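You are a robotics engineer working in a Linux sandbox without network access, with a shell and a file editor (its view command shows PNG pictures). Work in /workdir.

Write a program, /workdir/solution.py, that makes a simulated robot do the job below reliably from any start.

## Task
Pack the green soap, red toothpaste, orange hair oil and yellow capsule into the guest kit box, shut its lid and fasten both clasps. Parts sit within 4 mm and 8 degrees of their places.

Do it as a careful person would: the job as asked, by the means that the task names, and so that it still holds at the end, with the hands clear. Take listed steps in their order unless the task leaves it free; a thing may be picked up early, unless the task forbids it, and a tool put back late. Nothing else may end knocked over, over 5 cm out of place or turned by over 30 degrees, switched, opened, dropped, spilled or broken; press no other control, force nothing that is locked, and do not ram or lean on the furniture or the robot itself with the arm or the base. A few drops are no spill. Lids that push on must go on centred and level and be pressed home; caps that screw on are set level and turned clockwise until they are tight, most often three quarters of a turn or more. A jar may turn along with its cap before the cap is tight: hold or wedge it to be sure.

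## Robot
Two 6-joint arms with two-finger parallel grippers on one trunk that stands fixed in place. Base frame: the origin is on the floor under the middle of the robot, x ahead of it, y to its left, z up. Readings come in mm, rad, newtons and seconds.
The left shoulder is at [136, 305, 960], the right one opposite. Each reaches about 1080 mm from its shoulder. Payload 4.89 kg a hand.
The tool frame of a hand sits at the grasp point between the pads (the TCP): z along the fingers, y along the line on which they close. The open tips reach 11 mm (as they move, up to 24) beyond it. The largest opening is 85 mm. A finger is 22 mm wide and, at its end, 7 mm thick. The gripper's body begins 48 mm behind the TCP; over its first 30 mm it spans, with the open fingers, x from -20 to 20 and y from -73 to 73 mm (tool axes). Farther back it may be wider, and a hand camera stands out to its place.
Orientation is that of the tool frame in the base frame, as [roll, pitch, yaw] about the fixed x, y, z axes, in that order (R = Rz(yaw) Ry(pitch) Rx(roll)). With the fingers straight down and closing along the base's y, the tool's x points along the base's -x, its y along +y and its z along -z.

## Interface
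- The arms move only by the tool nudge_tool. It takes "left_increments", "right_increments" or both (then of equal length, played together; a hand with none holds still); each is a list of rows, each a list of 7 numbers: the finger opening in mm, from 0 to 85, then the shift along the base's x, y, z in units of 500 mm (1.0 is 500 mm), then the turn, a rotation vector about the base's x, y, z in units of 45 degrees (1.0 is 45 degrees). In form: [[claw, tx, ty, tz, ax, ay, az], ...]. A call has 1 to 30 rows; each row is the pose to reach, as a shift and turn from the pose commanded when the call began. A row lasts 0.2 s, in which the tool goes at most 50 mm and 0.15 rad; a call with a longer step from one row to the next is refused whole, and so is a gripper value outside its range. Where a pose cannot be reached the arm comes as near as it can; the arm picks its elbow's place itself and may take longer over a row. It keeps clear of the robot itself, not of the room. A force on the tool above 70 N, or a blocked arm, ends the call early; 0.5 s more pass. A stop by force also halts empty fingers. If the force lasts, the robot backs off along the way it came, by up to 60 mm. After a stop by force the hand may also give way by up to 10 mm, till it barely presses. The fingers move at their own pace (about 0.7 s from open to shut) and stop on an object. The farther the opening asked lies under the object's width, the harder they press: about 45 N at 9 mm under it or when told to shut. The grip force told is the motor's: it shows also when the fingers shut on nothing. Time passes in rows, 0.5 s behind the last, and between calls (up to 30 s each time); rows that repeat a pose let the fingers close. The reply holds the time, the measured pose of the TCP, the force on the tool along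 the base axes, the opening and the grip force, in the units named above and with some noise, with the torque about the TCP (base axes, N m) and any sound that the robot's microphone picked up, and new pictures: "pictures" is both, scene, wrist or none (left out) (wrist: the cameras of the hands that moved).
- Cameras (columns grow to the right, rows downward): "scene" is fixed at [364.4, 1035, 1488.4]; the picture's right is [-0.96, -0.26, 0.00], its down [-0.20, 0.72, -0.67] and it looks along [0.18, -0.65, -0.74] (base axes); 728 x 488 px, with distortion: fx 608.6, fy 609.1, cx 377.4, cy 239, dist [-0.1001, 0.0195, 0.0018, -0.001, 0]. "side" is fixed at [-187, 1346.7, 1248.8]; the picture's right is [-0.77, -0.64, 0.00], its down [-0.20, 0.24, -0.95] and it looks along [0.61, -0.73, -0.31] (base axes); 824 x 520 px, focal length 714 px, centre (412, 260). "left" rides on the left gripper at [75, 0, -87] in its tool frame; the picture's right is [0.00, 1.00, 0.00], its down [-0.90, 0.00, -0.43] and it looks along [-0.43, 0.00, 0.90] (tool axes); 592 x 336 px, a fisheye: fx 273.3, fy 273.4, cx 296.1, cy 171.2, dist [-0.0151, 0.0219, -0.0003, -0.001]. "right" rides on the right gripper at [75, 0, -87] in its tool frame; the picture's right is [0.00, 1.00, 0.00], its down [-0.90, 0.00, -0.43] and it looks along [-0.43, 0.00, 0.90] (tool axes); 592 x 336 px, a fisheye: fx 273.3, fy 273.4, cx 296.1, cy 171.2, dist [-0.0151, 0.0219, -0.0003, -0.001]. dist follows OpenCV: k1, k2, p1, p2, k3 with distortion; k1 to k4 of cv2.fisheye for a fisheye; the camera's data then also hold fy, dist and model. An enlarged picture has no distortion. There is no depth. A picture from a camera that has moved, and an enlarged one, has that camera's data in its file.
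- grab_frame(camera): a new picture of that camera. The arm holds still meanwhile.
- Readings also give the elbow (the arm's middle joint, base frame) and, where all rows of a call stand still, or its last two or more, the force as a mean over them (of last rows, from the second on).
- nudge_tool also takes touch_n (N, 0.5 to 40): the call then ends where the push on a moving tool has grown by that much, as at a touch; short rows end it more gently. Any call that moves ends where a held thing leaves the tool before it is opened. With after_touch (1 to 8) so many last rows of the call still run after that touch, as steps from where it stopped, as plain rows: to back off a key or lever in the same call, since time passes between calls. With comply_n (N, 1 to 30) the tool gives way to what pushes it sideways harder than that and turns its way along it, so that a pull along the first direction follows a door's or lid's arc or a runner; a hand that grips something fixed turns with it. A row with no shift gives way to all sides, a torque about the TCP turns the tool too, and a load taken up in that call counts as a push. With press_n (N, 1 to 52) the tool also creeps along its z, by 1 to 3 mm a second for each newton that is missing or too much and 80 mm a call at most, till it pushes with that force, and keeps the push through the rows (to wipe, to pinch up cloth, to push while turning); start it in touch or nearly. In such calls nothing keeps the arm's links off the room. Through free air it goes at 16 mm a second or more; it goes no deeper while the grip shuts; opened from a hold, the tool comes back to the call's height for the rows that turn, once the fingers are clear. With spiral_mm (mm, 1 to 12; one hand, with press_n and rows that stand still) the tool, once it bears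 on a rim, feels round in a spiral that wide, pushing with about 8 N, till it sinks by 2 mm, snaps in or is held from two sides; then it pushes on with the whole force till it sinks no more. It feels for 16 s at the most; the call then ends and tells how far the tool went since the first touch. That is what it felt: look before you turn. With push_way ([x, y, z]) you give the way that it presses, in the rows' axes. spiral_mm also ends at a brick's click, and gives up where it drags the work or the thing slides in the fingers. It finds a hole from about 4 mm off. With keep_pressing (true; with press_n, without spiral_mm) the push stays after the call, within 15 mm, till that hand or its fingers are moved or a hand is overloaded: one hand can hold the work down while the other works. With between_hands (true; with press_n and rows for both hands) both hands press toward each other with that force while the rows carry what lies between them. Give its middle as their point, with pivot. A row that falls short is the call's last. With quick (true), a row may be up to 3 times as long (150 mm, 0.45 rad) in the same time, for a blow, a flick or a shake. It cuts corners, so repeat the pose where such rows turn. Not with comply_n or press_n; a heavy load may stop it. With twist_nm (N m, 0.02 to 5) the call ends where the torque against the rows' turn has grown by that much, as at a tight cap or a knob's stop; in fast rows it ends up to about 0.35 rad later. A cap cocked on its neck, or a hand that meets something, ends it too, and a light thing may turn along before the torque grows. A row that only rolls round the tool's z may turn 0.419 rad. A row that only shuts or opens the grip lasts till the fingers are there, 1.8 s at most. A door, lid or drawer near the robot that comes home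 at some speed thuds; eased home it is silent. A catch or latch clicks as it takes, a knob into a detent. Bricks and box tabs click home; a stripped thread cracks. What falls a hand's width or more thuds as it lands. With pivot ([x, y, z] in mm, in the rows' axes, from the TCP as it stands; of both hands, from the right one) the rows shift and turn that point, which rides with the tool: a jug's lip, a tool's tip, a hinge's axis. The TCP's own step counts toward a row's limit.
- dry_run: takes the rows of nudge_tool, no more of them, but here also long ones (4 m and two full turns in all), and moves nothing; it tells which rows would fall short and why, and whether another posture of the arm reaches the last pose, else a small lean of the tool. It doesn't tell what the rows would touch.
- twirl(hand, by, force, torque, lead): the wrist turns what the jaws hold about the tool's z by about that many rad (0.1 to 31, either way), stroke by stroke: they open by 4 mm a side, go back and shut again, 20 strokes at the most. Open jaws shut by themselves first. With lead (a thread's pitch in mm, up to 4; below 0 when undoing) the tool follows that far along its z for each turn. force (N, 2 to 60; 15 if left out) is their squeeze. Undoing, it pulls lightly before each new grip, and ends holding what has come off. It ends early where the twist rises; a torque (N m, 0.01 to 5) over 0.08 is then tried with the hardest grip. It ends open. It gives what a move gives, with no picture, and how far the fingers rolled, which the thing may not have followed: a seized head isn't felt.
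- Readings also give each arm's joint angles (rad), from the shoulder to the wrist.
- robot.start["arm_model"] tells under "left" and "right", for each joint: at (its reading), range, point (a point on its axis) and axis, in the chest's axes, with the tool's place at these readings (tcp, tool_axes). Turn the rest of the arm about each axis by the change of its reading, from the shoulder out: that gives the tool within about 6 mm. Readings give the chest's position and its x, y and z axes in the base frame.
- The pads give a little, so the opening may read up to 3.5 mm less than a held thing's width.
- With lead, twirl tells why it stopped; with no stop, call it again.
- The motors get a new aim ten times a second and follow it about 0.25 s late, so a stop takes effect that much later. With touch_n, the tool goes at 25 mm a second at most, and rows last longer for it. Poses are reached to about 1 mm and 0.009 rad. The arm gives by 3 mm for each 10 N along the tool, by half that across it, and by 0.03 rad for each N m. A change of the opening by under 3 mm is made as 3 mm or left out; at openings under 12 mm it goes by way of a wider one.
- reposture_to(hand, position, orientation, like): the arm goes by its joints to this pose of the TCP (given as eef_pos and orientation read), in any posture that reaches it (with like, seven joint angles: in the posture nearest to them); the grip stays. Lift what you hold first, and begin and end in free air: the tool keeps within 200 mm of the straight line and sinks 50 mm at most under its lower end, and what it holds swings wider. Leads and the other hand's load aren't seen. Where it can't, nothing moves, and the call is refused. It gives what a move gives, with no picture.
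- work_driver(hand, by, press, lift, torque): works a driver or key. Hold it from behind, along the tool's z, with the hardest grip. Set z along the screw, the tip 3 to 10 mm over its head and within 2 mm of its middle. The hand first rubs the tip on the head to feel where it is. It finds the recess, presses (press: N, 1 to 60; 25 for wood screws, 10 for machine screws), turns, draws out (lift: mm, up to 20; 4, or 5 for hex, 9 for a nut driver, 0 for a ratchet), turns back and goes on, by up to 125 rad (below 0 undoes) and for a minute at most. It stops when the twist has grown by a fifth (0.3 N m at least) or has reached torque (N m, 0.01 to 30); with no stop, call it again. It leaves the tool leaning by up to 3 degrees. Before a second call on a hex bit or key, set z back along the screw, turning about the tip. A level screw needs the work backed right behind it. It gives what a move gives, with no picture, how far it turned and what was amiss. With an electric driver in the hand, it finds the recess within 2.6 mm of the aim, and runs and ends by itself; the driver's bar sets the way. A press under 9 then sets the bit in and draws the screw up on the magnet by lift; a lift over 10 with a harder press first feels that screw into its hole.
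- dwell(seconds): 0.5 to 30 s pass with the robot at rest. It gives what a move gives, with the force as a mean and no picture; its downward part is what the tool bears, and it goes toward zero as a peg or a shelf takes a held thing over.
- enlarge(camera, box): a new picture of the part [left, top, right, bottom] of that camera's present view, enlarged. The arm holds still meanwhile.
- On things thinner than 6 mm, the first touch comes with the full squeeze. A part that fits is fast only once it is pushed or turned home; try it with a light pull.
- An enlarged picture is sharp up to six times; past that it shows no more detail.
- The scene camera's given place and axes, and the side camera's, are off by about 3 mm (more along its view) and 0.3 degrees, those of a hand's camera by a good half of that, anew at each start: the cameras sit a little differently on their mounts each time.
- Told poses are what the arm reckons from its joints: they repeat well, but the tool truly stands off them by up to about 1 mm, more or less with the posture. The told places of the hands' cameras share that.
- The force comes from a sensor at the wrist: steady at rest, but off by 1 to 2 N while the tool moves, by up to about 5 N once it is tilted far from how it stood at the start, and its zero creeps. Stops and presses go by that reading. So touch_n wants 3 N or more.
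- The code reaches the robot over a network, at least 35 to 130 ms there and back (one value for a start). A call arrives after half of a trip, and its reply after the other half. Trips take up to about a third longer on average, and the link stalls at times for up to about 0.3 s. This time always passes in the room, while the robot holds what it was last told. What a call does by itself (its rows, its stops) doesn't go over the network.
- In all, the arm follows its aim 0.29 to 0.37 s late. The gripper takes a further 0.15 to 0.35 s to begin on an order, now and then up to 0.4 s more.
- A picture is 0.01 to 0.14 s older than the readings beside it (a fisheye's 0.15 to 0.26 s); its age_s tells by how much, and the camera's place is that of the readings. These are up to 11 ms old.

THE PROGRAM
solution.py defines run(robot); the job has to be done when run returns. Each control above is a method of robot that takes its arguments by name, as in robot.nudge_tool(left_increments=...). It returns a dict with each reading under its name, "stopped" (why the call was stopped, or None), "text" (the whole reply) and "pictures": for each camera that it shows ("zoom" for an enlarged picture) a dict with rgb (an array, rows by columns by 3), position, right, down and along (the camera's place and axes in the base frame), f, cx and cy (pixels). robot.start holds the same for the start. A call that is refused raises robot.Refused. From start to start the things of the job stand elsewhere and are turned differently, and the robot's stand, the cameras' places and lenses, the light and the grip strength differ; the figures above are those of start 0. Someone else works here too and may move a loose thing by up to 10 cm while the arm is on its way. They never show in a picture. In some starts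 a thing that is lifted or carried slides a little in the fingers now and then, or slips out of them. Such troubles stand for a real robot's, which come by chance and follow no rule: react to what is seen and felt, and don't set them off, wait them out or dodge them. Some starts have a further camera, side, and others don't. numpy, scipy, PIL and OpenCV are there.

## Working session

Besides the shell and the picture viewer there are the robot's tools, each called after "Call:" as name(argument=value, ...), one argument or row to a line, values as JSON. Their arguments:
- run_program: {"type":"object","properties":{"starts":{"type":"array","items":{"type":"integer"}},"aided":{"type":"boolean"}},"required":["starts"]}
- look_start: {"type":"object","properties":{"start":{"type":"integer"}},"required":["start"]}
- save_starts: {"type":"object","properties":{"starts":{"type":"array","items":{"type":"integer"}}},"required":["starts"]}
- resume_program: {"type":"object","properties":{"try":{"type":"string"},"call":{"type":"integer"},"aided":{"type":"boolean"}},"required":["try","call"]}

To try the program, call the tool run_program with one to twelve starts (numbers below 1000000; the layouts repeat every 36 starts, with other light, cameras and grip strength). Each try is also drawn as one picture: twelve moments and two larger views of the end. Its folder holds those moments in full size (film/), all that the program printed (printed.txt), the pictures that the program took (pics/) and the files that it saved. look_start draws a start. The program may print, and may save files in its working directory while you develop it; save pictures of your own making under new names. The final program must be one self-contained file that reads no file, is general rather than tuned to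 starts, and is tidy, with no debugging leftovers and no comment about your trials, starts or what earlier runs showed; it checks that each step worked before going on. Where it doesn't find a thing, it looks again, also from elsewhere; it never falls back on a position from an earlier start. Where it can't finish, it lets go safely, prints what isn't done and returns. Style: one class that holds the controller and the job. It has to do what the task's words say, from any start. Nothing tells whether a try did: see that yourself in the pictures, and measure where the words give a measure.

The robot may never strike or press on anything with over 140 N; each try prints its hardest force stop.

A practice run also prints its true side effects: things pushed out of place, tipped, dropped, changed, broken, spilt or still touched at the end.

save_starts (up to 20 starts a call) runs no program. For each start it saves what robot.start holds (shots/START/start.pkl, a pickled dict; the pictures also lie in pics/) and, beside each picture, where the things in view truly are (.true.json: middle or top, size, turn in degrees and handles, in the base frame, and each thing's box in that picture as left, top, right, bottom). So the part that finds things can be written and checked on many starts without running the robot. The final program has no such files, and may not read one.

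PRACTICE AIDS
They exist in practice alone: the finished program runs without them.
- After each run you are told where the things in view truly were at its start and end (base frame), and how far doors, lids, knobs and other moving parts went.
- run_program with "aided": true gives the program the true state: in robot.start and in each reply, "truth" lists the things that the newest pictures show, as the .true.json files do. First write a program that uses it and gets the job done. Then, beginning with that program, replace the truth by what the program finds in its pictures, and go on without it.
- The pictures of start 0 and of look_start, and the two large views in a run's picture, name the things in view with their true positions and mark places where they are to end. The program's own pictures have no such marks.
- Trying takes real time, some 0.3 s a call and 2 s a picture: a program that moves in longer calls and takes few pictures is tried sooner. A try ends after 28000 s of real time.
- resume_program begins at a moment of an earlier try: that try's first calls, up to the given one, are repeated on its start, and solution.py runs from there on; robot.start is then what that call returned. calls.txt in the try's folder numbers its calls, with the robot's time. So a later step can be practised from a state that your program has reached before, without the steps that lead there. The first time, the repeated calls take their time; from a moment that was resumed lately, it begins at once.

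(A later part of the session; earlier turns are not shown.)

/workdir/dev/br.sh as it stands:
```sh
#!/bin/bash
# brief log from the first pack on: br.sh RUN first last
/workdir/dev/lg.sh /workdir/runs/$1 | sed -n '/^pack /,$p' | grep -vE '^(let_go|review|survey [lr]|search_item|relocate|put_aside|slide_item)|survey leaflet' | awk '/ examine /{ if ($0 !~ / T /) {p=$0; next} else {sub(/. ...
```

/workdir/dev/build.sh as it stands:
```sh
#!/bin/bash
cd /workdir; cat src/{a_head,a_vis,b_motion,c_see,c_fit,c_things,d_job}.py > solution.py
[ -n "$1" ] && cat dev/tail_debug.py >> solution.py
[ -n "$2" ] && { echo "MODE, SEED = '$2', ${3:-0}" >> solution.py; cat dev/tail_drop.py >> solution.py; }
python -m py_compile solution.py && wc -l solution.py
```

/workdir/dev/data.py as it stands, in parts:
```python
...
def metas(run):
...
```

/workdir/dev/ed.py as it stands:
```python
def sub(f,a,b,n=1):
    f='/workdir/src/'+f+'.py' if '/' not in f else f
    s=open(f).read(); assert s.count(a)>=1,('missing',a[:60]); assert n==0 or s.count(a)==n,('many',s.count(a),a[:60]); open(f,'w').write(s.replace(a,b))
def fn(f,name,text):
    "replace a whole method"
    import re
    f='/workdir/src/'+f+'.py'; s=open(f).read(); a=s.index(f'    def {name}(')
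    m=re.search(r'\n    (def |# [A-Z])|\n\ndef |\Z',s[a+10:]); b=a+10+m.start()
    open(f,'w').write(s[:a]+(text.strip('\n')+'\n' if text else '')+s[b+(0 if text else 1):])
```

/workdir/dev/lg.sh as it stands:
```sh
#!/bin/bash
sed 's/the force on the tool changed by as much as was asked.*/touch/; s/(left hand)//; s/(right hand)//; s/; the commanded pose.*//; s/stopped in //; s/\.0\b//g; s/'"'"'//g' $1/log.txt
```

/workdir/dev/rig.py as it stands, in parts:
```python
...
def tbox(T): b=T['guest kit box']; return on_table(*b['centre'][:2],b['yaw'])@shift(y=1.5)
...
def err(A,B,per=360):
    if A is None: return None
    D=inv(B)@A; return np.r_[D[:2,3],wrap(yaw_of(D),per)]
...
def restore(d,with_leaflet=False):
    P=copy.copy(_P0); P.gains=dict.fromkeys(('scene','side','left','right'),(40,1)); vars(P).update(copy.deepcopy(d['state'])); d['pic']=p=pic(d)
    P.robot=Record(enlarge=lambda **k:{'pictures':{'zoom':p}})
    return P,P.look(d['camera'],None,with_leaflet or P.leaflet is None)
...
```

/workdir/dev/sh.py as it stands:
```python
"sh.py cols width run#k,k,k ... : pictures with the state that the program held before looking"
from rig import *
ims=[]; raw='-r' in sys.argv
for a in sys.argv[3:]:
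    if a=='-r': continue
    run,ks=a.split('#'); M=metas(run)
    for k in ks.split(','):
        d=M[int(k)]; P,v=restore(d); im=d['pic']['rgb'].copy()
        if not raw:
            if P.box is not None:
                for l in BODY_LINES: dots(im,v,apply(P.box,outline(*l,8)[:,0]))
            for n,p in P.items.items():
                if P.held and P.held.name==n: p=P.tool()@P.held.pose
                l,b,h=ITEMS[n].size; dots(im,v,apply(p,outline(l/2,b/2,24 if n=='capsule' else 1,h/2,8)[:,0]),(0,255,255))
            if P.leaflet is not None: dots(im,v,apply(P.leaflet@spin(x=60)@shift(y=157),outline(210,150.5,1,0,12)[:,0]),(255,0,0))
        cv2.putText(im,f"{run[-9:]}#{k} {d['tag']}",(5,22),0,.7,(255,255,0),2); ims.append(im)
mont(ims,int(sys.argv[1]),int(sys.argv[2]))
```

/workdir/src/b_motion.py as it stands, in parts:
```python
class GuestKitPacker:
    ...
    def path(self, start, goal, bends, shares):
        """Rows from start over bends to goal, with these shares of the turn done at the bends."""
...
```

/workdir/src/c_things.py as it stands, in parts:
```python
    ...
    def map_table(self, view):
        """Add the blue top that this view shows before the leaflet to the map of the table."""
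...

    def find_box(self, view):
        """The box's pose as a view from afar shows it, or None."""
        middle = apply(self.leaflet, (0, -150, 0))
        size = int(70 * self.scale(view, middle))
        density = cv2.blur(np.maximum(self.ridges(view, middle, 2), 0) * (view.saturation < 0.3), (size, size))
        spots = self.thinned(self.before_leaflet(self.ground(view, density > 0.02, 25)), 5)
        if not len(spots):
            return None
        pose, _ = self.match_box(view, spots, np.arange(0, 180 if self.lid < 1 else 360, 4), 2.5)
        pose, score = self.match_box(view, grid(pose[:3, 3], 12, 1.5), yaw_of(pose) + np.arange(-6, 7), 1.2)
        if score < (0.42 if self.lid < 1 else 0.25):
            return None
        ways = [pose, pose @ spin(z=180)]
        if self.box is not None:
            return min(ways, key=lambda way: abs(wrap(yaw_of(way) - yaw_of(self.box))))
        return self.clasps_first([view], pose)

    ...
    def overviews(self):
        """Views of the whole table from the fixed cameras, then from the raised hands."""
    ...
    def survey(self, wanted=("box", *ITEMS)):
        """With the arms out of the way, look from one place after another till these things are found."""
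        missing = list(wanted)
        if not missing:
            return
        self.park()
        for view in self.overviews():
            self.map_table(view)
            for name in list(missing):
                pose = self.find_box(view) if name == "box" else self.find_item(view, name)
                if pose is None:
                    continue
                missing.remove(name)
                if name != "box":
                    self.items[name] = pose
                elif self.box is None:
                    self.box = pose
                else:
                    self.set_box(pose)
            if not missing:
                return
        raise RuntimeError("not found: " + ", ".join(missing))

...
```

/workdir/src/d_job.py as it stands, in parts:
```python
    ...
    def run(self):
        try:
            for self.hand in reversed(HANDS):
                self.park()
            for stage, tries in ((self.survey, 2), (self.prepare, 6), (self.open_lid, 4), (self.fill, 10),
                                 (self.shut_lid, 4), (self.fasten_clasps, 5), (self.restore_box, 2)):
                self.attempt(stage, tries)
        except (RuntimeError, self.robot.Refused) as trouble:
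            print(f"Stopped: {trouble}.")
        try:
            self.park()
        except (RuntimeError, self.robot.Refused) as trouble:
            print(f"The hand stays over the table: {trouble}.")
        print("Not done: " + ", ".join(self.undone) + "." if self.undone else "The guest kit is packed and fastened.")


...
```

Call:
run_program(
  starts=[144,173,150],
  aided=true,
)

```text
start 144: the program ran to its end; ended at 367 s after 193 calls; force stops 0; side effects: none; picture: runs/024_start144/film.png
truly, at the start (base frame, mm): guest kit box middle [506.0, 447.0, 756.0], turned -15.0 degrees; red toothpaste carton middle [500.0, 609.0, 749.0], turned -9.0 degrees; green wrapped soap middle [637.0, 680.0, 748.0], turned -82.0 degrees; yellow coffee capsule middle [660.0, 481.0, 753.0], turned -38.0 degrees; orange hair oil bottle middle [622.0, 266.0, 748.0], turned 3.0 degrees; left clasp middle [450.0, 404.0, 780.0], turned to 95.0 degrees (shut 0.0, open 95.0); guest box lid middle [506.0, 449.0, 780.0], turned to -0.0 degrees (shut 0.0, open 170.0)
truly, at the end (base frame, mm): guest kit box middle [504.0, 445.0, 756.0], turned -15.0 degrees; red toothpaste carton middle [487.0, 418.0, 753.0], turned -15.0 degrees; green wrapped soap middle [481.0, 456.0, 752.0], turned -15.0 degrees; yellow coffee capsule middle [551.0, 450.0, 757.0], turned -1.0 degrees; orange hair oil bottle middle [487.0, 445.0, 768.0], turned -14.0 degrees; left clasp middle [451.0, 409.0, 766.0], turned to -0.0 degrees (shut 0.0, open 95.0); guest box lid middle [504.0, 446.0, 780.0], turned to -0.0 degrees (shut 0.0, open 170.0); teal mailer front wall middle [350.0, -672.0, 741.0], turned to 0.0 degrees (shut 90.0, open 0.0); teal mailer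 left front ear middle [455.0, -673.0, 741.0], turned to -0.0 degrees (shut 90.0, open 0.0)
truly, parts that move: left clasp turns from 0 (shut) to 95 (open) degrees: 95 at the start, -0 to 95 on the way, -0 at the end; guest box lid turns from 0 (shut) to 170 (open) degrees: -0 at the start, -0 to 125.3 on the way, -0 at the end; teal mailer front wall turns from 90 (shut) to 0 (open) degrees: 0 at the start, 0 to 0 on the way, 0 at the end; teal mailer left front ear turns from 90 (shut) to 0 (open) degrees: -0 at the start, -0 to -0 on the way, -0 at the end; right clasp turns from 0 (shut) to 95 (open) degrees: 95 at the start, -0 to 95 on the way, -0 at the end
shut_lid: the box has been moved
The guest kit is packed and fastened.

start 173: the program ran to its end; ended at 402 s after 183 calls; force stops 0; side effects: none; picture: runs/024_start173/film.png
truly, at the start (base frame, mm): guest kit box middle [727.0, 81.0, 756.0], turned 114.0 degrees; red toothpaste carton middle [598.0, 207.0, 749.0], turned -151.0 degrees; green wrapped soap middle [856.0, 172.0, 748.0], turned 166.0 degrees; yellow coffee capsule middle [504.0, -64.0, 753.0], turned 58.0 degrees; orange hair oil bottle middle [531.0, 97.0, 748.0], turned -64.0 degrees; guest box lid middle [725.0, 81.0, 780.0], turned to -0.0 degrees (shut 0.0, open 170.0); leaflet middle [904.0, -37.0, 873.0], turned -138.0 degrees
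truly, at the end (base frame, mm): guest kit box middle [729.0, 84.0, 756.0], turned 114.0 degrees; red toothpaste carton middle [760.0, 88.0, 753.0], turned 114.0 degrees; green wrapped soap middle [735.0, 58.0, 752.0], turned 114.0 degrees; yellow coffee capsule middle [694.0, 118.0, 757.0], turned 45.0 degrees; orange hair oil bottle middle [739.0, 69.0, 768.0], turned 113.0 degrees
truly, parts that move: guest box lid turns from 0 (shut) to 170 (open) degrees: -0 at the start, -0 to 124.7 on the way, -0 at the end; right clasp turns from 0 (shut) to 95 (open) degrees: 95 at the start, -0 to 95 on the way, -0 at the end; left clasp turns from 0 (shut) to 95 (open) degrees: 95 at the start, -0 to 95 on the way, -0 at the end
The guest kit is packed and fastened.

start 150: the program ran to its end; ended at 239 s after 126 calls; force stops 0; side effects: none; picture: runs/024_start150/film.png
truly, at the start (base frame, mm): guest kit box middle [342.0, -441.0, 756.0], turned -69.0 degrees; red toothpaste carton middle [771.0, -541.0, 749.0], turned -34.0 degrees; green wrapped soap middle [580.0, -508.0, 748.0], turned 116.0 degrees; yellow coffee capsule middle [482.0, -380.0, 753.0], turned -34.0 degrees; orange hair oil bottle middle [452.0, -551.0, 748.0], turned 78.0 degrees; right clasp middle [304.0, -500.0, 780.0], turned to 95.0 degrees (shut 0.0, open 95.0); guest box lid middle [344.0, -440.0, 780.0], turned to -0.0 degrees (shut 0.0, open 170.0); left clasp middle [274.0, -422.0, 780.0], turned to 95.0 degrees (shut 0.0, open 95.0); leaflet middle [554.0, -771.0, 873.0], turned 179.0 degrees
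truly, at the end (base frame, mm): guest kit box middle [499.0, -441.0, 756.0], turned -69.0 degrees; red toothpaste carton middle [771.0, -541.0, 749.0], turned -34.0 degrees; green wrapped soap middle [631.0, -558.0, 748.0], turned 116.0 degrees; yellow coffee capsule middle [532.0, -605.0, 753.0], turned 15.0 degrees; orange hair oil bottle middle [427.0, -600.0, 748.0], turned 28.0 degrees; left clasp middle [496.0, -397.0, 872.0], turned to 95.0 degrees (shut 0.0, open 95.0); right clasp middle [519.0, -478.0, 865.0], turned to 38.8 degrees (shut 0.0, open 95.0); guest box lid middle [533.0, -428.0, 818.0], turned to 66.2 degrees (shut 0.0, open 170.0); ink pad middle [550.0, 580.0, 748.0], turned -90.0 degrees; packing slip pad middle [360.0, 650.0, 744.0], turned -94.0 degrees
truly, parts that move: right clasp turns from 0 (shut) to 95 (open) degrees: 95 at the start, 38.8 to 95 on the way, 38.8 at the end; guest box lid turns from 0 (shut) to 170 (open) degrees: -0 at the start, -0 to 66.2 on the way, 66.2 at the end; left clasp turns from 0 (shut) to 95 (open) degrees: 95 at the start, 95 to 95 on the way, 95 at the end
open_lid: the box has been moved
open_lid: the box has been moved
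open_lid: the box has been moved
open_lid: the box has been moved
Stopped: open_lid failed 4 times.
Not done: packing the capsule, packing the soap, packing the toothpaste, packing the hair oil, shutting the lid, fastening the clasps.
```

```bash
cd /workdir; dev/lg.sh runs/024_start150 | grep -vE '^(let_go|review|survey [lr]|search_item|put_aside|slide_item)|survey leaflet' | cut -c1-150 | tail -32; for s in 144 173; do dev/br.sh 024_start$s 1 200 | grep -A3 MOVE | grep -v '^--'; done
```

```text
MOVE box
  #16 locate_box FALSE
  #16 see_box FALSE
  #17 locate_box FALSE
  #19 box [ 503.8 -439.4] -69 lid 0 (E[0.1 0.4 0.1] lid -0)
  !! swing the box has been moved # 19
  #21 box [ 503.8 -439.6] -69 lid 0 (E[0.2 0.3 0.1] lid -0)
swing 42 65 r t 158
MOVE box
  #22 locate_box FALSE
  #22 see_box FALSE
  #23 locate_box FALSE
  #25 box [ 503.5 -439.2] -69 lid 0 (E[-0.2  0.2  0.1] lid -0)
  !! swing the box has been moved # 25
  #27 box [ 503.5 -439.3] -69 lid 0 (E[-0.1  0.1  0.1] lid -0)
swing 42 65 r t 179
  #29 box [ 501.1 -440. ] -69 lid 66 (E[-0.2  0.8 -0.3] lid 66.2)
swing -42 124 r t 198
MOVE box
  #30 locate_box FALSE
  #30 see_box FALSE
  #31 locate_box FALSE
  #33 box [ 500.9 -439.8] -69 lid 66 (E[-0.4  0.7 -0.3] lid 66.2)
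  !! swing the box has been moved # 33
  #35 box [ 501.  -440.2] -69 lid 66 (E[-0.1  0.7 -0.3] lid 66.2)
swing -42 124 r t 220
MOVE box
  #36 locate_box FALSE
  #36 see_box FALSE
  #37 locate_box FALSE
  #39 box [ 501.3 -440.1] -69 lid 66 (E[-0.   1.  -0.2] lid 66.2)
  !! swing the box has been moved # 39
MOVE capsule
 #14 see_item FALSE
 #16 examine 1 [141.8 77. 12.1] 16 tilt 3 flat 1 T [141. 75.7 13. ] -22 0
 #19 box [503.8 446.1] -16 lid 123.5 (E[-0.5 -0.5 -0.5] lid 125.1) c[-16.8 -10.2 0. 0. ](T[-17.3 -10. 0.5] tilt 0)
MOVE soap
 #22 see_item FALSE
 #24 examine 0.71 [65.8 260.6 6.7] 113 tilt 2 flat 0.69 T [65.9 260.7 8. ] -66 0
 #27 box [504. 446.3] -15 lid 124.5 (E[-0.3 -0.3 -0.5] lid 125.2) s[-0.1 -0.4 0. -0.5](T[-0.1 0.2 0.5] tilt 0)
MOVE hair oil
 #31 see_item FALSE
 #34 box [502.9 446.3] -16 lid 124 (E[-0.4 -0.3 0.3] lid 125.2) h[0.5 -1.2 0. 0.9](T[0.9 -1.2 0.5] tilt 0)
swing -42 65 l t 265
MOVE box
 #37 locate_box FALSE
 #37 see_box FALSE
 #38 locate_box FALSE
MOVE capsule
 #12 see_item FALSE
 #14 examine 0.99 [-42.9 262.1 12.3] -114 tilt 3 flat 1 T [-43. 260.7 13. ] -56 0
 #17 box [724.6 82.3] 114 lid 124 (E[0.8 -0.4 0.2] lid 124.5) c[-17. -9.4 0. 0. ](T[-16.9 -9.2 0.5] tilt 0)
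MOVE soap
 #20 see_item FALSE
 #22 examine 0.81 [28. -156.2 7.5] 51 tilt 2 flat 0.82 T [27.9 -156.9 8. ] 52 0
 #25 box [723.6 81.2] 114 lid 124 (E[0.8 -0.3 -0.4] lid 124.6) s[-0.4 -0.7 0. 0.1](T[-0.1 -0.7 0.5] tilt 0)
MOVE toothpaste
 #26 see_item FALSE
 #28 examine 0.97 [166.2 64.9 11.2] -84 tilt 2 flat 0.88 T [165.5 64.8 9. ] 95 0
 #31 box [723.4 81.1] 114 lid 124 (E[0.8 -0. -0.4] lid 124.6) t[-0.4 -0.2 0. 0. ](T[-1. -0. 0.5] tilt 0)
MOVE hair oil
 #32 see_item FALSE
 #34 examine 0.84 [91.8 170. 10. ] -178 tilt 2 flat 0.75 T [91.6 169.9 8. ] -178 0
 287.8 err [-0. -0.3 -4.6] F [-0.2 0.8 2. ] w 27.1 row 2 : touch
```

```bash
cd /workdir; dev/build.sh debug blind
```

```text
1668 solution.py
```

Call:
run_program(
  starts=[146,151],
  aided=true,
)

```text
start 146: the program ran to its end; ended at 303 s after 160 calls; force stops 0; side effects: none; picture: runs/025_start146/film.png
truly, at the start (base frame, mm): guest kit box middle [682.0, 122.0, 756.0], turned 25.0 degrees; red toothpaste carton middle [790.0, 248.0, 749.0], turned -111.0 degrees; green wrapped soap middle [873.0, 155.0, 748.0], turned 47.0 degrees; yellow coffee capsule middle [555.0, -78.0, 753.0], turned 50.0 degrees; orange hair oil bottle middle [517.0, 24.0, 748.0], turned -19.0 degrees; guest box lid middle [682.0, 123.0, 780.0], turned to -0.0 degrees (shut 0.0, open 170.0); leaflet middle [939.0, -71.0, 873.0], turned -135.0 degrees
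truly, at the end (base frame, mm): guest kit box middle [686.0, 118.0, 756.0], turned 25.0 degrees; red toothpaste carton middle [692.0, 87.0, 753.0], turned -155.0 degrees; green wrapped soap middle [660.0, 112.0, 752.0], turned 25.0 degrees; yellow coffee capsule middle [718.0, 155.0, 757.0], turned 124.0 degrees; orange hair oil bottle middle [671.0, 107.0, 768.0], turned 25.0 degrees
truly, parts that move: guest box lid turns from 0 (shut) to 170 (open) degrees: -0 at the start, -0 to 123.8 on the way, -0 at the end; right clasp turns from 0 (shut) to 95 (open) degrees: 95 at the start, -0 to 95 on the way, -0 at the end; left clasp turns from 0 (shut) to 95 (open) degrees: 95 at the start, -0 to 95 on the way, -0 at the end
The guest kit is packed and fastened.

start 151: the program ran to its end; ended at 124 s after 70 calls; force stops 0; side effects: none; picture: runs/025_start151/film.png
truly, at the start (base frame, mm): guest kit box middle [502.0, -550.0, 756.0], turned 10.0 degrees; red toothpaste carton middle [676.0, -433.0, 749.0], turned 102.0 degrees; green wrapped soap middle [793.0, -508.0, 748.0], turned -177.0 degrees; yellow coffee capsule middle [453.0, -391.0, 753.0], turned 53.0 degrees; orange hair oil bottle middle [326.0, -503.0, 748.0], turned 136.0 degrees; guest box lid middle [502.0, -548.0, 780.0], turned to -0.0 degrees (shut 0.0, open 170.0); leaflet middle [482.0, -760.0, 873.0], turned 180.0 degrees
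truly, at the end (base frame, mm): guest kit box middle [502.0, -550.0, 756.0], turned 10.0 degrees; red toothpaste carton middle [676.0, -433.0, 749.0], turned 102.0 degrees; green wrapped soap middle [793.0, -508.0, 748.0], turned -177.0 degrees; yellow coffee capsule middle [453.0, -391.0, 753.0], turned 53.0 degrees; orange hair oil bottle middle [326.0, -503.0, 748.0], turned 136.0 degrees; guest box lid middle [502.0, -548.0, 780.0], turned to -0.0 degrees (shut 0.0, open 170.0); left clasp middle [471.0, -613.0, 780.0], turned to 95.0 degrees (shut 0.0, open 95.0); ink pad middle [500.0, 580.0, 748.0], turned -90.0 degrees; right clasp middle [554.0, -598.0, 780.0], turned to 95.0 degrees (shut 0.0, open 95.0); leaflet middle [482.0, -760.0, 873.0], turned 180.0 degrees
truly, parts that move: guest box lid turns from 0 (shut) to 170 (open) degrees: -0 at the start, -0 to -0 on the way, -0 at the end; left clasp turns from 0 (shut) to 95 (open) degrees: 95 at the start, 95 to 95 on the way, 95 at the end; right clasp turns from 0 (shut) to 95 (open) degrees: 95 at the start, 95 to 95 on the way, 95 at the end
survey: not found: box
survey: not found: box
Stopped: survey failed 2 times.
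Not done: packing the capsule, packing the soap, packing the toothpaste, packing the hair oil, shutting the lid, fastening the clasps.
```

```bash
cd /workdir/dev; cat ../runs/025_start151/log.txt | head -8; python sh.py 4 400 '025_start151#0,1,2,3,4,5,6,7,8,9,10,11'
```

```text
survey l t 6
  !! survey not found: box # 10
let_go l t 62
survey l t 65
  !! survey not found: box # 20
let_go l t 119
```

View /workdir/dev/a.png

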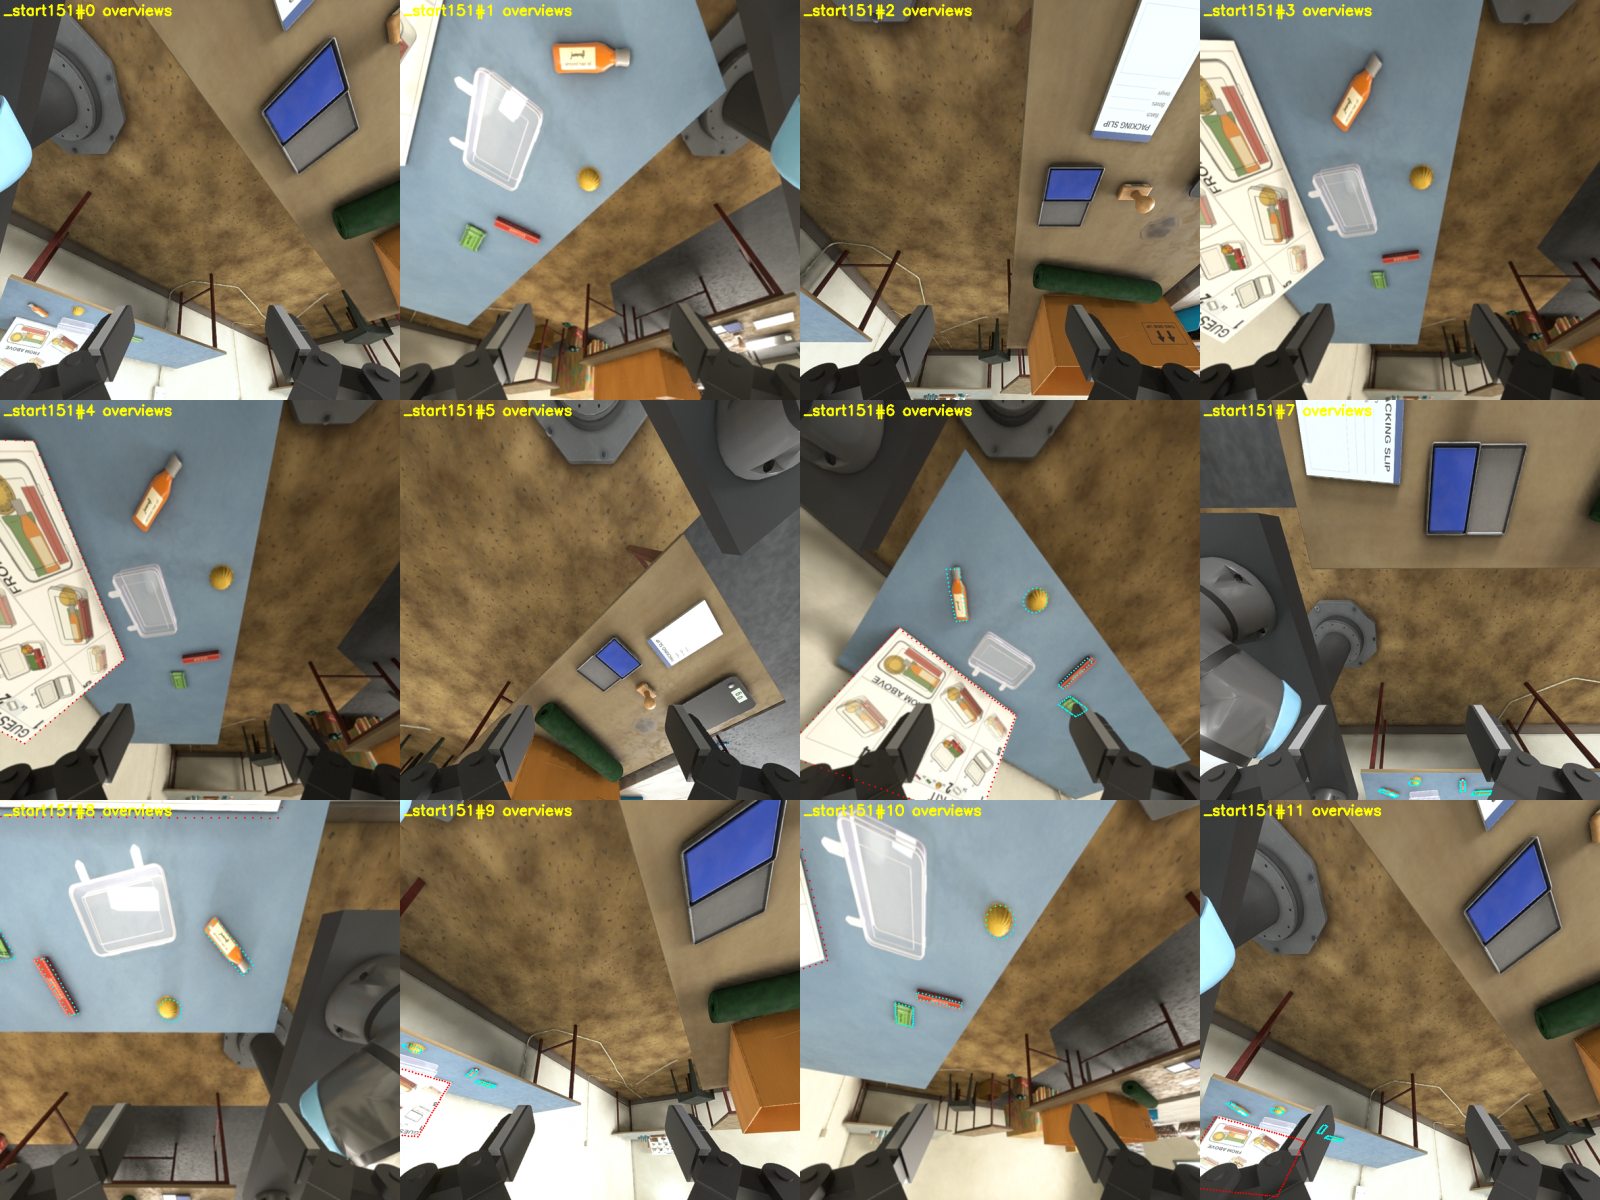

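```bash
cd /workdir/dev; cat > /tmp/t.py <<'EOF'
import sys; sys.path.insert(0,'/workdir/dev')
from rig import *
for r in ('025_start151','025_start146'):
  for d in metas(r)[:16]:
    if d['tag']!='overviews' or d['state']['leaflet'] is None: continue
    P,v=restore(d); P.map_table(v); out=[]; m0=P.match_box
    def m(*a): x=m0(*a); out.append((round(x[1],2),err(x[0],tbox(d['truth']),180))); return x
    P.match_box=m; P.box=None; b=P.find_box(v); print(d['file'],d['camera'],out[-1:], err(b,tbox(d['truth'])))
EOF
python /tmp/t.py
```

```text
025_start151#4 right [(np.float64(0.4), array([-1.4,  2.3,  0. ]))] None
025_start151#5 left [] None
025_start151#6 right [(np.float64(0.37), array([0.6, 5. , 0. ]))] None
025_start151#7 left [(np.float64(0.22), array([-99.4, 137.4, -60. ]))] None
025_start151#8 right [(np.float64(0.11), array([-116.1,   71.3,  -56. ]))] None
025_start151#9 left [(np.float64(0.17), array([225.4, 136.5, -80. ]))] None
025_start151#10 right [(np.float64(0.15), array([25.5, -0.9, -1. ]))] None
025_start151#11 left [(np.float64(0.23), array([-119.4,  167.8,  -62. ]))] None
025_start151#12 right [(np.float64(0.01), array([59.2, 11.9, -8. ]))] None
025_start151#13 left [(np.float64(0.03), array([428.7, 149.3, -20. ]))] None
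025_start151#14 right [(np.float64(0.4), array([-1.4,  2.3,  0. ]))] None
025_start151#15 left [] None
025_start146#1 left [(np.float64(0.61), array([0.2, 0.1, 0. ]))] [0.2 0.1 0. ]
```

```bash
cd /workdir; cat > /tmp/e.py <<'EOF'
import sys; sys.path.insert(0,'dev')
from ed import *
sub('c_things','''    def find_box(self, view):
        """The box's pose as a view from afar shows it, or None."""''','''    def find_box(self, view, least):
        """The box's pose as a view from afar shows it, or None if the best match scores under least."""''')
sub('c_things','if score < (0.42 if self.lid < 1 else 0.25):','if score < (least if self.lid < 1 else 0.25):')
sub('c_things','''        for view in self.overviews():
            self.map_table(view)
''','''        for count, view in enumerate(self.overviews()):
            self.map_table(view)
            least = max(0.3, 0.42 - 0.05 * count)
''')
sub('c_things','self.find_box(view) if','self.find_box(view, least) if')
sub('d_job','''            for stage, tries in ((self.survey, 2), (self.prepare, 6), (self.open_lid, 4), (self.fill, 10),
                                 (self.shut_lid, 4), (self.fasten_clasps, 5), (self.restore_box, 2)):''','''            for stage, tries in ((self.survey, 2), (self.open_lid, 10), (self.fill, 12), (self.shut_lid, 6),
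                                 (self.fasten_clasps, 6), (self.restore_box, 3)):''')
EOF
python /tmp/e.py; sed -i 's/find_box(v)/find_box(v,.42)/' dev/*.py; dev/build.sh debug; python -c "
import random; random.seed(5); print([random.randrange(100,27000)*36+k for k in (32,33,34,35,20,0,1,2,3,5,6,7)])"
```

```text
1629 solution.py
[738428, 304953, 878650, 426563, 941636, 818064, 876385, 772742, 628851, 37805, 552858, 918943]
```

Call:
run_program(
  starts=[738428,304953,878650,426563,941636,818064,876385,772742,628851,37805,552858,918943],
)

```text
start 738428: the program ran to its end; ended at 392 s after 184 calls; force stops 0; side effects: none; picture: runs/026_start738428/film.png
truly, at the start (base frame, mm): guest kit box middle [698.0, -40.0, 756.0], turned 42.0 degrees; red toothpaste carton middle [773.0, 172.0, 749.0], turned -113.0 degrees; green wrapped soap middle [799.0, 67.0, 748.0], turned -172.0 degrees; yellow coffee capsule middle [596.0, -157.0, 753.0], turned -14.0 degrees; orange hair oil bottle middle [513.0, 6.0, 748.0], turned 60.0 degrees; guest box lid middle [697.0, -39.0, 780.0], turned to -0.0 degrees (shut 0.0, open 170.0); leaflet middle [846.0, -152.0, 873.0], turned -129.0 degrees
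truly, at the end (base frame, mm): guest kit box middle [694.0, -37.0, 756.0], turned 42.0 degrees; red toothpaste carton middle [708.0, -66.0, 753.0], turned -138.0 degrees; green wrapped soap middle [672.0, -51.0, 752.0], turned -138.0 degrees; yellow coffee capsule middle [715.0, 6.0, 757.0], turned 84.0 degrees; orange hair oil bottle middle [683.0, -51.0, 768.0], turned 42.0 degrees
truly, parts that move: guest box lid turns from 0 (shut) to 170 (open) degrees: -0 at the start, -0 to 124 on the way, -0 at the end; left clasp turns from 0 (shut) to 95 (open) degrees: 95 at the start, -0 to 95 on the way, -0 at the end; right clasp turns from 0 (shut) to 95 (open) degrees: 95 at the start, -0 to 95 on the way, -0 at the end
The guest kit is packed and fastened.

start 304953: the program ran to its end; ended at 295 s after 157 calls; force stops 0; side effects: none; picture: runs/026_start304953/film.png
truly, at the start (base frame, mm): guest kit box middle [777.0, 360.0, 756.0], turned 40.0 degrees; red toothpaste carton middle [622.0, 188.0, 749.0], turned -142.0 degrees; green wrapped soap middle [866.0, 192.0, 748.0], turned 147.0 degrees; yellow coffee capsule middle [765.0, 179.0, 753.0], turned 157.0 degrees; orange hair oil bottle middle [483.0, 13.0, 748.0], turned 79.0 degrees; guest box lid middle [776.0, 361.0, 780.0], turned to -0.0 degrees (shut 0.0, open 170.0); left clasp middle [782.0, 289.0, 780.0], turned to 95.0 degrees (shut 0.0, open 95.0); right clasp middle [846.0, 344.0, 780.0], turned to 95.0 degrees (shut 0.0, open 95.0); leaflet middle [887.0, -55.0, 873.0], turned -138.0 degrees
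truly, at the end (base frame, mm): guest kit box middle [777.0, 358.0, 756.0], turned 40.0 degrees; red toothpaste carton middle [790.0, 330.0, 753.0], turned -140.0 degrees; green wrapped soap middle [755.0, 346.0, 752.0], turned -140.0 degrees; yellow coffee capsule middle [800.0, 401.0, 757.0], turned -115.0 degrees; orange hair oil bottle middle [765.0, 344.0, 768.0], turned 40.0 degrees
truly, parts that move: guest box lid turns from 0 (shut) to 170 (open) degrees: -0 at the start, -0 to 124.7 on the way, -0 at the end; left clasp turns from 0 (shut) to 95 (open) degrees: 95 at the start, -0 to 95 on the way, -0 at the end; right clasp turns from 0 (shut) to 95 (open) degrees: 95 at the start, -0 to 95 on the way, -0 at the end
The guest kit is packed and fastened.

start 878650: the program ran to its end; ended at 272 s after 155 calls; force stops 0; side effects: none; picture: runs/026_start878650/film.png
truly, at the start (base frame, mm): guest kit box middle [669.0, 155.0, 756.0], turned -99.0 degrees; red toothpaste carton middle [907.0, 247.0, 749.0], turned -4.0 degrees; green wrapped soap middle [845.0, 403.0, 748.0], turned -81.0 degrees; yellow coffee capsule middle [638.0, -29.0, 753.0], turned 32.0 degrees; orange hair oil bottle middle [557.0, 33.0, 748.0], turned -173.0 degrees; guest box lid middle [671.0, 155.0, 780.0], turned to -0.0 degrees (shut 0.0, open 170.0); leaflet middle [904.0, -50.0, 873.0], turned -134.0 degrees
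truly, at the end (base frame, mm): guest kit box middle [667.0, 155.0, 756.0], turned -98.0 degrees; red toothpaste carton middle [639.0, 167.0, 753.0], turned -99.0 degrees; green wrapped soap middle [675.0, 179.0, 752.0], turned -99.0 degrees; yellow coffee capsule middle [678.0, 108.0, 757.0], turned -13.0 degrees; orange hair oil bottle middle [666.0, 173.0, 768.0], turned -98.0 degrees
truly, parts that move: guest box lid turns from 0 (shut) to 170 (open) degrees: -0 at the start, -0 to 124.4 on the way, -0 at the end; left clasp turns from 0 (shut) to 95 (open) degrees: 95 at the start, -0 to 95 on the way, -0 at the end; right clasp turns from 0 (shut) to 95 (open) degrees: 95 at the start, -0 to 95 on the way, -0 at the end
The guest kit is packed and fastened.

start 426563: the program ran to its end; ended at 319 s after 168 calls; force stops 0; side effects: none; picture: runs/026_start426563/film.png
truly, at the start (base frame, mm): guest kit box middle [621.0, 52.0, 756.0], turned 9.0 degrees; red toothpaste carton middle [725.0, 344.0, 749.0], turned 86.0 degrees; green wrapped soap middle [766.0, 220.0, 748.0], turned -73.0 degrees; yellow coffee capsule middle [511.0, 153.0, 753.0], turned 53.0 degrees; orange hair oil bottle middle [544.0, -95.0, 748.0], turned 8.0 degrees; guest box lid middle [621.0, 54.0, 780.0], turned to -0.0 degrees (shut 0.0, open 170.0); leaflet middle [861.0, 4.0, 873.0], turned -135.0 degrees
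truly, at the end (base frame, mm): guest kit box middle [621.0, 49.0, 756.0], turned 9.0 degrees; red toothpaste carton middle [618.0, 18.0, 753.0], turned 9.0 degrees; green wrapped soap middle [596.0, 50.0, 752.0], turned -171.0 degrees; yellow coffee capsule middle [662.0, 74.0, 757.0], turned 112.0 degrees; orange hair oil bottle middle [604.0, 44.0, 768.0], turned 8.0 degrees
truly, parts that move: guest box lid turns from 0 (shut) to 170 (open) degrees: -0 at the start, -0 to 124.2 on the way, -0 at the end; right clasp turns from 0 (shut) to 95 (open) degrees: 95 at the start, -0 to 95 on the way, -0 at the end; left clasp turns from 0 (shut) to 95 (open) degrees: 95 at the start, -0 to 95 on the way, -0 at the end
The guest kit is packed and fastened.

start 941636: the program ran to its end; ended at 322 s after 178 calls; force stops 0; side effects: none; picture: runs/026_start941636/film.png
truly, at the start (base frame, mm): guest kit box middle [601.0, -9.0, 756.0], turned -136.0 degrees; red toothpaste carton middle [696.0, 184.0, 749.0], turned 35.0 degrees; green wrapped soap middle [829.0, 343.0, 748.0], turned -169.0 degrees; yellow coffee capsule middle [543.0, 121.0, 753.0], turned -46.0 degrees; orange hair oil bottle middle [464.0, -61.0, 748.0], turned -79.0 degrees; guest box lid middle [602.0, -11.0, 780.0], turned to -0.0 degrees (shut 0.0, open 170.0); leaflet middle [765.0, -134.0, 873.0], turned -139.0 degrees
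truly, at the end (base frame, mm): guest kit box middle [590.0, 8.0, 756.0], turned -137.0 degrees; red toothpaste carton middle [575.0, 35.0, 753.0], turned 43.0 degrees; green wrapped soap middle [611.0, 23.0, 752.0], turned -137.0 degrees; yellow coffee capsule middle [569.0, -35.0, 757.0], turned -129.0 degrees; orange hair oil bottle middle [600.0, 22.0, 768.0], turned -136.0 degrees
truly, parts that move: guest box lid turns from 0 (shut) to 170 (open) degrees: -0 at the start, -0 to 126.3 on the way, -0 at the end; left clasp turns from 0 (shut) to 95 (open) degrees: 95 at the start, -0 to 95 on the way, -0 at the end; right clasp turns from 0 (shut) to 95 (open) degrees: 95 at the start, -0 to 95 on the way, -0 at the end
The guest kit is packed and fastened.

start 818064: the program ran to its end; ended at 323 s after 169 calls; force stops 0; side effects: none; picture: runs/026_start818064/film.png
truly, at the start (base frame, mm): guest kit box middle [506.0, 447.0, 756.0], turned -15.0 degrees; red toothpaste carton middle [500.0, 609.0, 749.0], turned -9.0 degrees; green wrapped soap middle [637.0, 680.0, 748.0], turned -82.0 degrees; yellow coffee capsule middle [660.0, 481.0, 753.0], turned -38.0 degrees; orange hair oil bottle middle [622.0, 266.0, 748.0], turned 3.0 degrees
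truly, at the end (base frame, mm): guest kit box middle [508.0, 450.0, 756.0], turned -16.0 degrees; red toothpaste carton middle [492.0, 423.0, 753.0], turned -16.0 degrees; green wrapped soap middle [485.0, 461.0, 752.0], turned -16.0 degrees; yellow coffee capsule middle [557.0, 455.0, 757.0], turned -3.0 degrees; orange hair oil bottle middle [491.0, 452.0, 768.0], turned -16.0 degrees; left clasp middle [454.0, 415.0, 766.0], turned to -0.0 degrees (shut 0.0, open 95.0); guest box lid middle [509.0, 451.0, 780.0], turned to -0.0 degrees (shut 0.0, open 170.0); teal mailer front wall middle [350.0, -672.0, 741.0], turned to 0.0 degrees (shut 90.0, open 0.0); teal mailer left front ear middle [455.0, -673.0, 741.0], turned to -0.0 degrees (shut 90.0, open 0.0)
truly, parts that move: teal mailer front wall turns from 90 (shut) to 0 (open) degrees: 0 at the start, 0 to 0 on the way, 0 at the end; teal mailer left front ear turns from 90 (shut) to 0 (open) degrees: -0 at the start, -0 to -0 on the way, -0 at the end; guest box lid turns from 0 (shut) to 170 (open) degrees: -0 at the start, -0 to 125.7 on the way, -0 at the end; right clasp turns from 0 (shut) to 95 (open) degrees: 95 at the start, -0 to 95 on the way, -0 at the end; left clasp turns from 0 (shut) to 95 (open) degrees: 95 at the start, -0 to 95 on the way, -0 at the end
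The guest kit is packed and fastened.

start 876385: the program ran to its end; ended at 396 s after 202 calls; force stops 0; side effects: none; picture: runs/026_start876385/film.png
truly, at the start (base frame, mm): guest kit box middle [724.0, 34.0, 756.0], turned 106.0 degrees; red toothpaste carton middle [745.0, 191.0, 749.0], turned 160.0 degrees; green wrapped soap middle [795.0, 287.0, 748.0], turned 24.0 degrees; yellow coffee capsule middle [598.0, -132.0, 753.0], turned 72.0 degrees; orange hair oil bottle middle [603.0, -17.0, 748.0], turned -61.0 degrees; guest box lid middle [723.0, 34.0, 780.0], turned to -0.0 degrees (shut 0.0, open 170.0)
truly, at the end (base frame, mm): guest kit box middle [710.0, 43.0, 756.0], turned 107.0 degrees; red toothpaste carton middle [741.0, 44.0, 753.0], turned 107.0 degrees; green wrapped soap middle [713.0, 17.0, 752.0], turned -72.0 degrees; yellow coffee capsule middle [678.0, 81.0, 757.0], turned 50.0 degrees; orange hair oil bottle middle [717.0, 28.0, 768.0], turned 108.0 degrees
truly, parts that move: guest box lid turns from 0 (shut) to 170 (open) degrees: -0 at the start, -0 to 124.8 on the way, -0 at the end; left clasp turns from 0 (shut) to 95 (open) degrees: 95 at the start, -0 to 95 on the way, -0 at the end; right clasp turns from 0 (shut) to 95 (open) degrees: 95 at the start, -0 to 95 on the way, -0 at the end
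fill: the hand met something on its way down
The guest kit is packed and fastened.

start 772742: the program ran to its end; ended at 281 s after 155 calls; force stops 0; side effects: none; picture: runs/026_start772742/film.png
truly, at the start (base frame, mm): guest kit box middle [682.0, 122.0, 756.0], turned 25.0 degrees; red toothpaste carton middle [790.0, 248.0, 749.0], turned -111.0 degrees; green wrapped soap middle [873.0, 155.0, 748.0], turned 47.0 degrees; yellow coffee capsule middle [555.0, -78.0, 753.0], turned 50.0 degrees; orange hair oil bottle middle [517.0, 24.0, 748.0], turned -19.0 degrees; guest box lid middle [682.0, 123.0, 780.0], turned to -0.0 degrees (shut 0.0, open 170.0); leaflet middle [939.0, -71.0, 873.0], turned -135.0 degrees
truly, at the end (base frame, mm): guest kit box middle [682.0, 122.0, 756.0], turned 24.0 degrees; red toothpaste carton middle [687.0, 91.0, 753.0], turned -156.0 degrees; green wrapped soap middle [657.0, 116.0, 752.0], turned 25.0 degrees; yellow coffee capsule middle [716.0, 158.0, 757.0], turned 128.0 degrees; orange hair oil bottle middle [668.0, 112.0, 768.0], turned 25.0 degrees
truly, parts that move: guest box lid turns from 0 (shut) to 170 (open) degrees: -0 at the start, -0 to 124.8 on the way, -0 at the end; right clasp turns from 0 (shut) to 95 (open) degrees: 95 at the start, -0 to 95 on the way, -0 at the end; left clasp turns from 0 (shut) to 95 (open) degrees: 95 at the start, -0 to 95 on the way, -0 at the end
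The guest kit is packed and fastened.

start 628851: the program ran to its end; ended at 308 s after 167 calls; force stops 0; side effects: none; picture: runs/026_start628851/film.png
truly, at the start (base frame, mm): guest kit box middle [626.0, 99.0, 756.0], turned -33.0 degrees; red toothpaste carton middle [773.0, 254.0, 749.0], turned -99.0 degrees; green wrapped soap middle [939.0, 193.0, 748.0], turned -15.0 degrees; yellow coffee capsule middle [807.0, 9.0, 753.0], turned 3.0 degrees; orange hair oil bottle middle [554.0, -128.0, 748.0], turned 149.0 degrees; guest box lid middle [626.0, 100.0, 780.0], turned to -0.0 degrees (shut 0.0, open 170.0); leaflet middle [889.0, -132.0, 873.0], turned -135.0 degrees
truly, at the end (base frame, mm): guest kit box middle [629.0, 99.0, 756.0], turned -33.0 degrees; red toothpaste carton middle [606.0, 79.0, 753.0], turned -32.0 degrees; green wrapped soap middle [611.0, 116.0, 752.0], turned -32.0 degrees; yellow coffee capsule middle [677.0, 91.0, 757.0], turned 21.0 degrees; orange hair oil bottle middle [614.0, 105.0, 768.0], turned -32.0 degrees
truly, parts that move: guest box lid turns from 0 (shut) to 170 (open) degrees: -0 at the start, -0 to 124.9 on the way, -0 at the end; right clasp turns from 0 (shut) to 95 (open) degrees: 95 at the start, -0 to 95 on the way, -0 at the end; left clasp turns from 0 (shut) to 95 (open) degrees: 95 at the start, -0 to 95 on the way, -0 at the end
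The guest kit is packed and fastened.

start 37805: the program ran to its end; ended at 356 s after 184 calls; force stops 0; side effects: none; picture: runs/026_start37805/film.png
truly, at the start (base frame, mm): guest kit box middle [673.0, 130.0, 756.0], turned 153.0 degrees; red toothpaste carton middle [946.0, 142.0, 749.0], turned -47.0 degrees; green wrapped soap middle [734.0, -13.0, 748.0], turned -123.0 degrees; yellow coffee capsule middle [561.0, -177.0, 753.0], turned 113.0 degrees; orange hair oil bottle middle [612.0, -70.0, 748.0], turned 142.0 degrees; guest box lid middle [672.0, 129.0, 780.0], turned to -0.0 degrees (shut 0.0, open 170.0); leaflet middle [858.0, -162.0, 873.0], turned -132.0 degrees
truly, at the end (base frame, mm): guest kit box middle [675.0, 134.0, 756.0], turned 153.0 degrees; red toothpaste carton middle [697.0, 157.0, 753.0], turned -27.0 degrees; green wrapped soap middle [695.0, 119.0, 752.0], turned 153.0 degrees; yellow coffee capsule middle [627.0, 138.0, 757.0], turned 137.0 degrees; orange hair oil bottle middle [692.0, 129.0, 768.0], turned 153.0 degrees
truly, parts that move: guest box lid turns from 0 (shut) to 170 (open) degrees: -0 at the start, -0 to 125 on the way, -0 at the end; left clasp turns from 0 (shut) to 95 (open) degrees: 95 at the start, -0 to 95 on the way, -0 at the end; right clasp turns from 0 (shut) to 95 (open) degrees: 95 at the start, -0 to 95 on the way, -0 at the end
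The guest kit is packed and fastened.

start 552858: the program ran to its end; ended at 385 s after 202 calls; force stops 0; side effects: none; picture: runs/026_start552858/film.png
truly, at the start (base frame, mm): guest kit box middle [342.0, -441.0, 756.0], turned -69.0 degrees; red toothpaste carton middle [771.0, -541.0, 749.0], turned -34.0 degrees; green wrapped soap middle [580.0, -508.0, 748.0], turned 116.0 degrees; yellow coffee capsule middle [482.0, -380.0, 753.0], turned -34.0 degrees; orange hair oil bottle middle [452.0, -551.0, 748.0], turned 78.0 degrees; guest box lid middle [344.0, -440.0, 780.0], turned to -0.0 degrees (shut 0.0, open 170.0); right clasp middle [304.0, -500.0, 780.0], turned to 95.0 degrees (shut 0.0, open 95.0); left clasp middle [274.0, -422.0, 780.0], turned to 95.0 degrees (shut 0.0, open 95.0); leaflet middle [554.0, -771.0, 873.0], turned 179.0 degrees
truly, at the end (base frame, mm): guest kit box middle [344.0, -443.0, 756.0], turned -68.0 degrees; red toothpaste carton middle [313.0, -446.0, 753.0], turned -68.0 degrees; green wrapped soap middle [340.0, -418.0, 752.0], turned 112.0 degrees; yellow coffee capsule middle [378.0, -477.0, 757.0], turned -51.0 degrees; orange hair oil bottle middle [335.0, -428.0, 768.0], turned -68.0 degrees; guest box lid middle [346.0, -442.0, 780.0], turned to -0.0 degrees (shut 0.0, open 170.0); right clasp middle [315.0, -500.0, 766.0], turned to -0.0 degrees (shut 0.0, open 95.0); left clasp middle [284.0, -422.0, 766.0], turned to -0.0 degrees (shut 0.0, open 95.0); ink pad middle [550.0, 580.0, 748.0], turned -90.0 degrees; packing slip pad middle [360.0, 650.0, 744.0], turned -94.0 degrees
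truly, parts that move: guest box lid turns from 0 (shut) to 170 (open) degrees: -0 at the start, -0 to 125.6 on the way, -0 at the end; right clasp turns from 0 (shut) to 95 (open) degrees: 95 at the start, -0 to 95 on the way, -0 at the end; left clasp turns from 0 (shut) to 95 (open) degrees: 95 at the start, -0 to 95 on the way, -0 at the end
The guest kit is packed and fastened.

start 918943: the program ran to its end; ended at 333 s after 180 calls; force stops 0; side effects: none; picture: runs/026_start918943/film.png
truly, at the start (base frame, mm): guest kit box middle [502.0, -550.0, 756.0], turned 10.0 degrees; red toothpaste carton middle [676.0, -433.0, 749.0], turned 102.0 degrees; green wrapped soap middle [792.0, -508.0, 748.0], turned -177.0 degrees; yellow coffee capsule middle [453.0, -391.0, 753.0], turned 53.0 degrees; orange hair oil bottle middle [326.0, -503.0, 748.0], turned 136.0 degrees; guest box lid middle [502.0, -548.0, 780.0], turned to -0.0 degrees (shut 0.0, open 170.0); right clasp middle [554.0, -598.0, 780.0], turned to 95.0 degrees (shut 0.0, open 95.0); leaflet middle [482.0, -761.0, 873.0], turned 180.0 degrees
truly, at the end (base frame, mm): guest kit box middle [506.0, -556.0, 756.0], turned 10.0 degrees; red toothpaste carton middle [504.0, -588.0, 753.0], turned 10.0 degrees; green wrapped soap middle [481.0, -555.0, 752.0], turned -170.0 degrees; yellow coffee capsule middle [548.0, -530.0, 757.0], turned 114.0 degrees; orange hair oil bottle middle [490.0, -563.0, 768.0], turned 10.0 degrees; guest box lid middle [506.0, -555.0, 780.0], turned to -0.0 degrees (shut 0.0, open 170.0); left clasp middle [473.0, -611.0, 766.0], turned to -0.0 degrees (shut 0.0, open 95.0); ink pad middle [500.0, 580.0, 748.0], turned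 -90.0 degrees; right clasp middle [556.0, -597.0, 766.0], turned to -0.0 degrees (shut 0.0, open 95.0); packing slip pad middle [310.0, 650.0, 744.0], turned -94.0 degrees; leaflet middle [482.0, -761.0, 873.0], turned 180.0 degrees
truly, parts that move: guest box lid turns from 0 (shut) to 170 (open) degrees: -0 at the start, -0 to 124.8 on the way, -0 at the end; right clasp turns from 0 (shut) to 95 (open) degrees: 95 at the start, -0 to 95 on the way, -0 at the end; left clasp turns from 0 (shut) to 95 (open) degrees: 95 at the start, -0 to 95 on the way, -0 at the end
The guest kit is packed and fastened.
```

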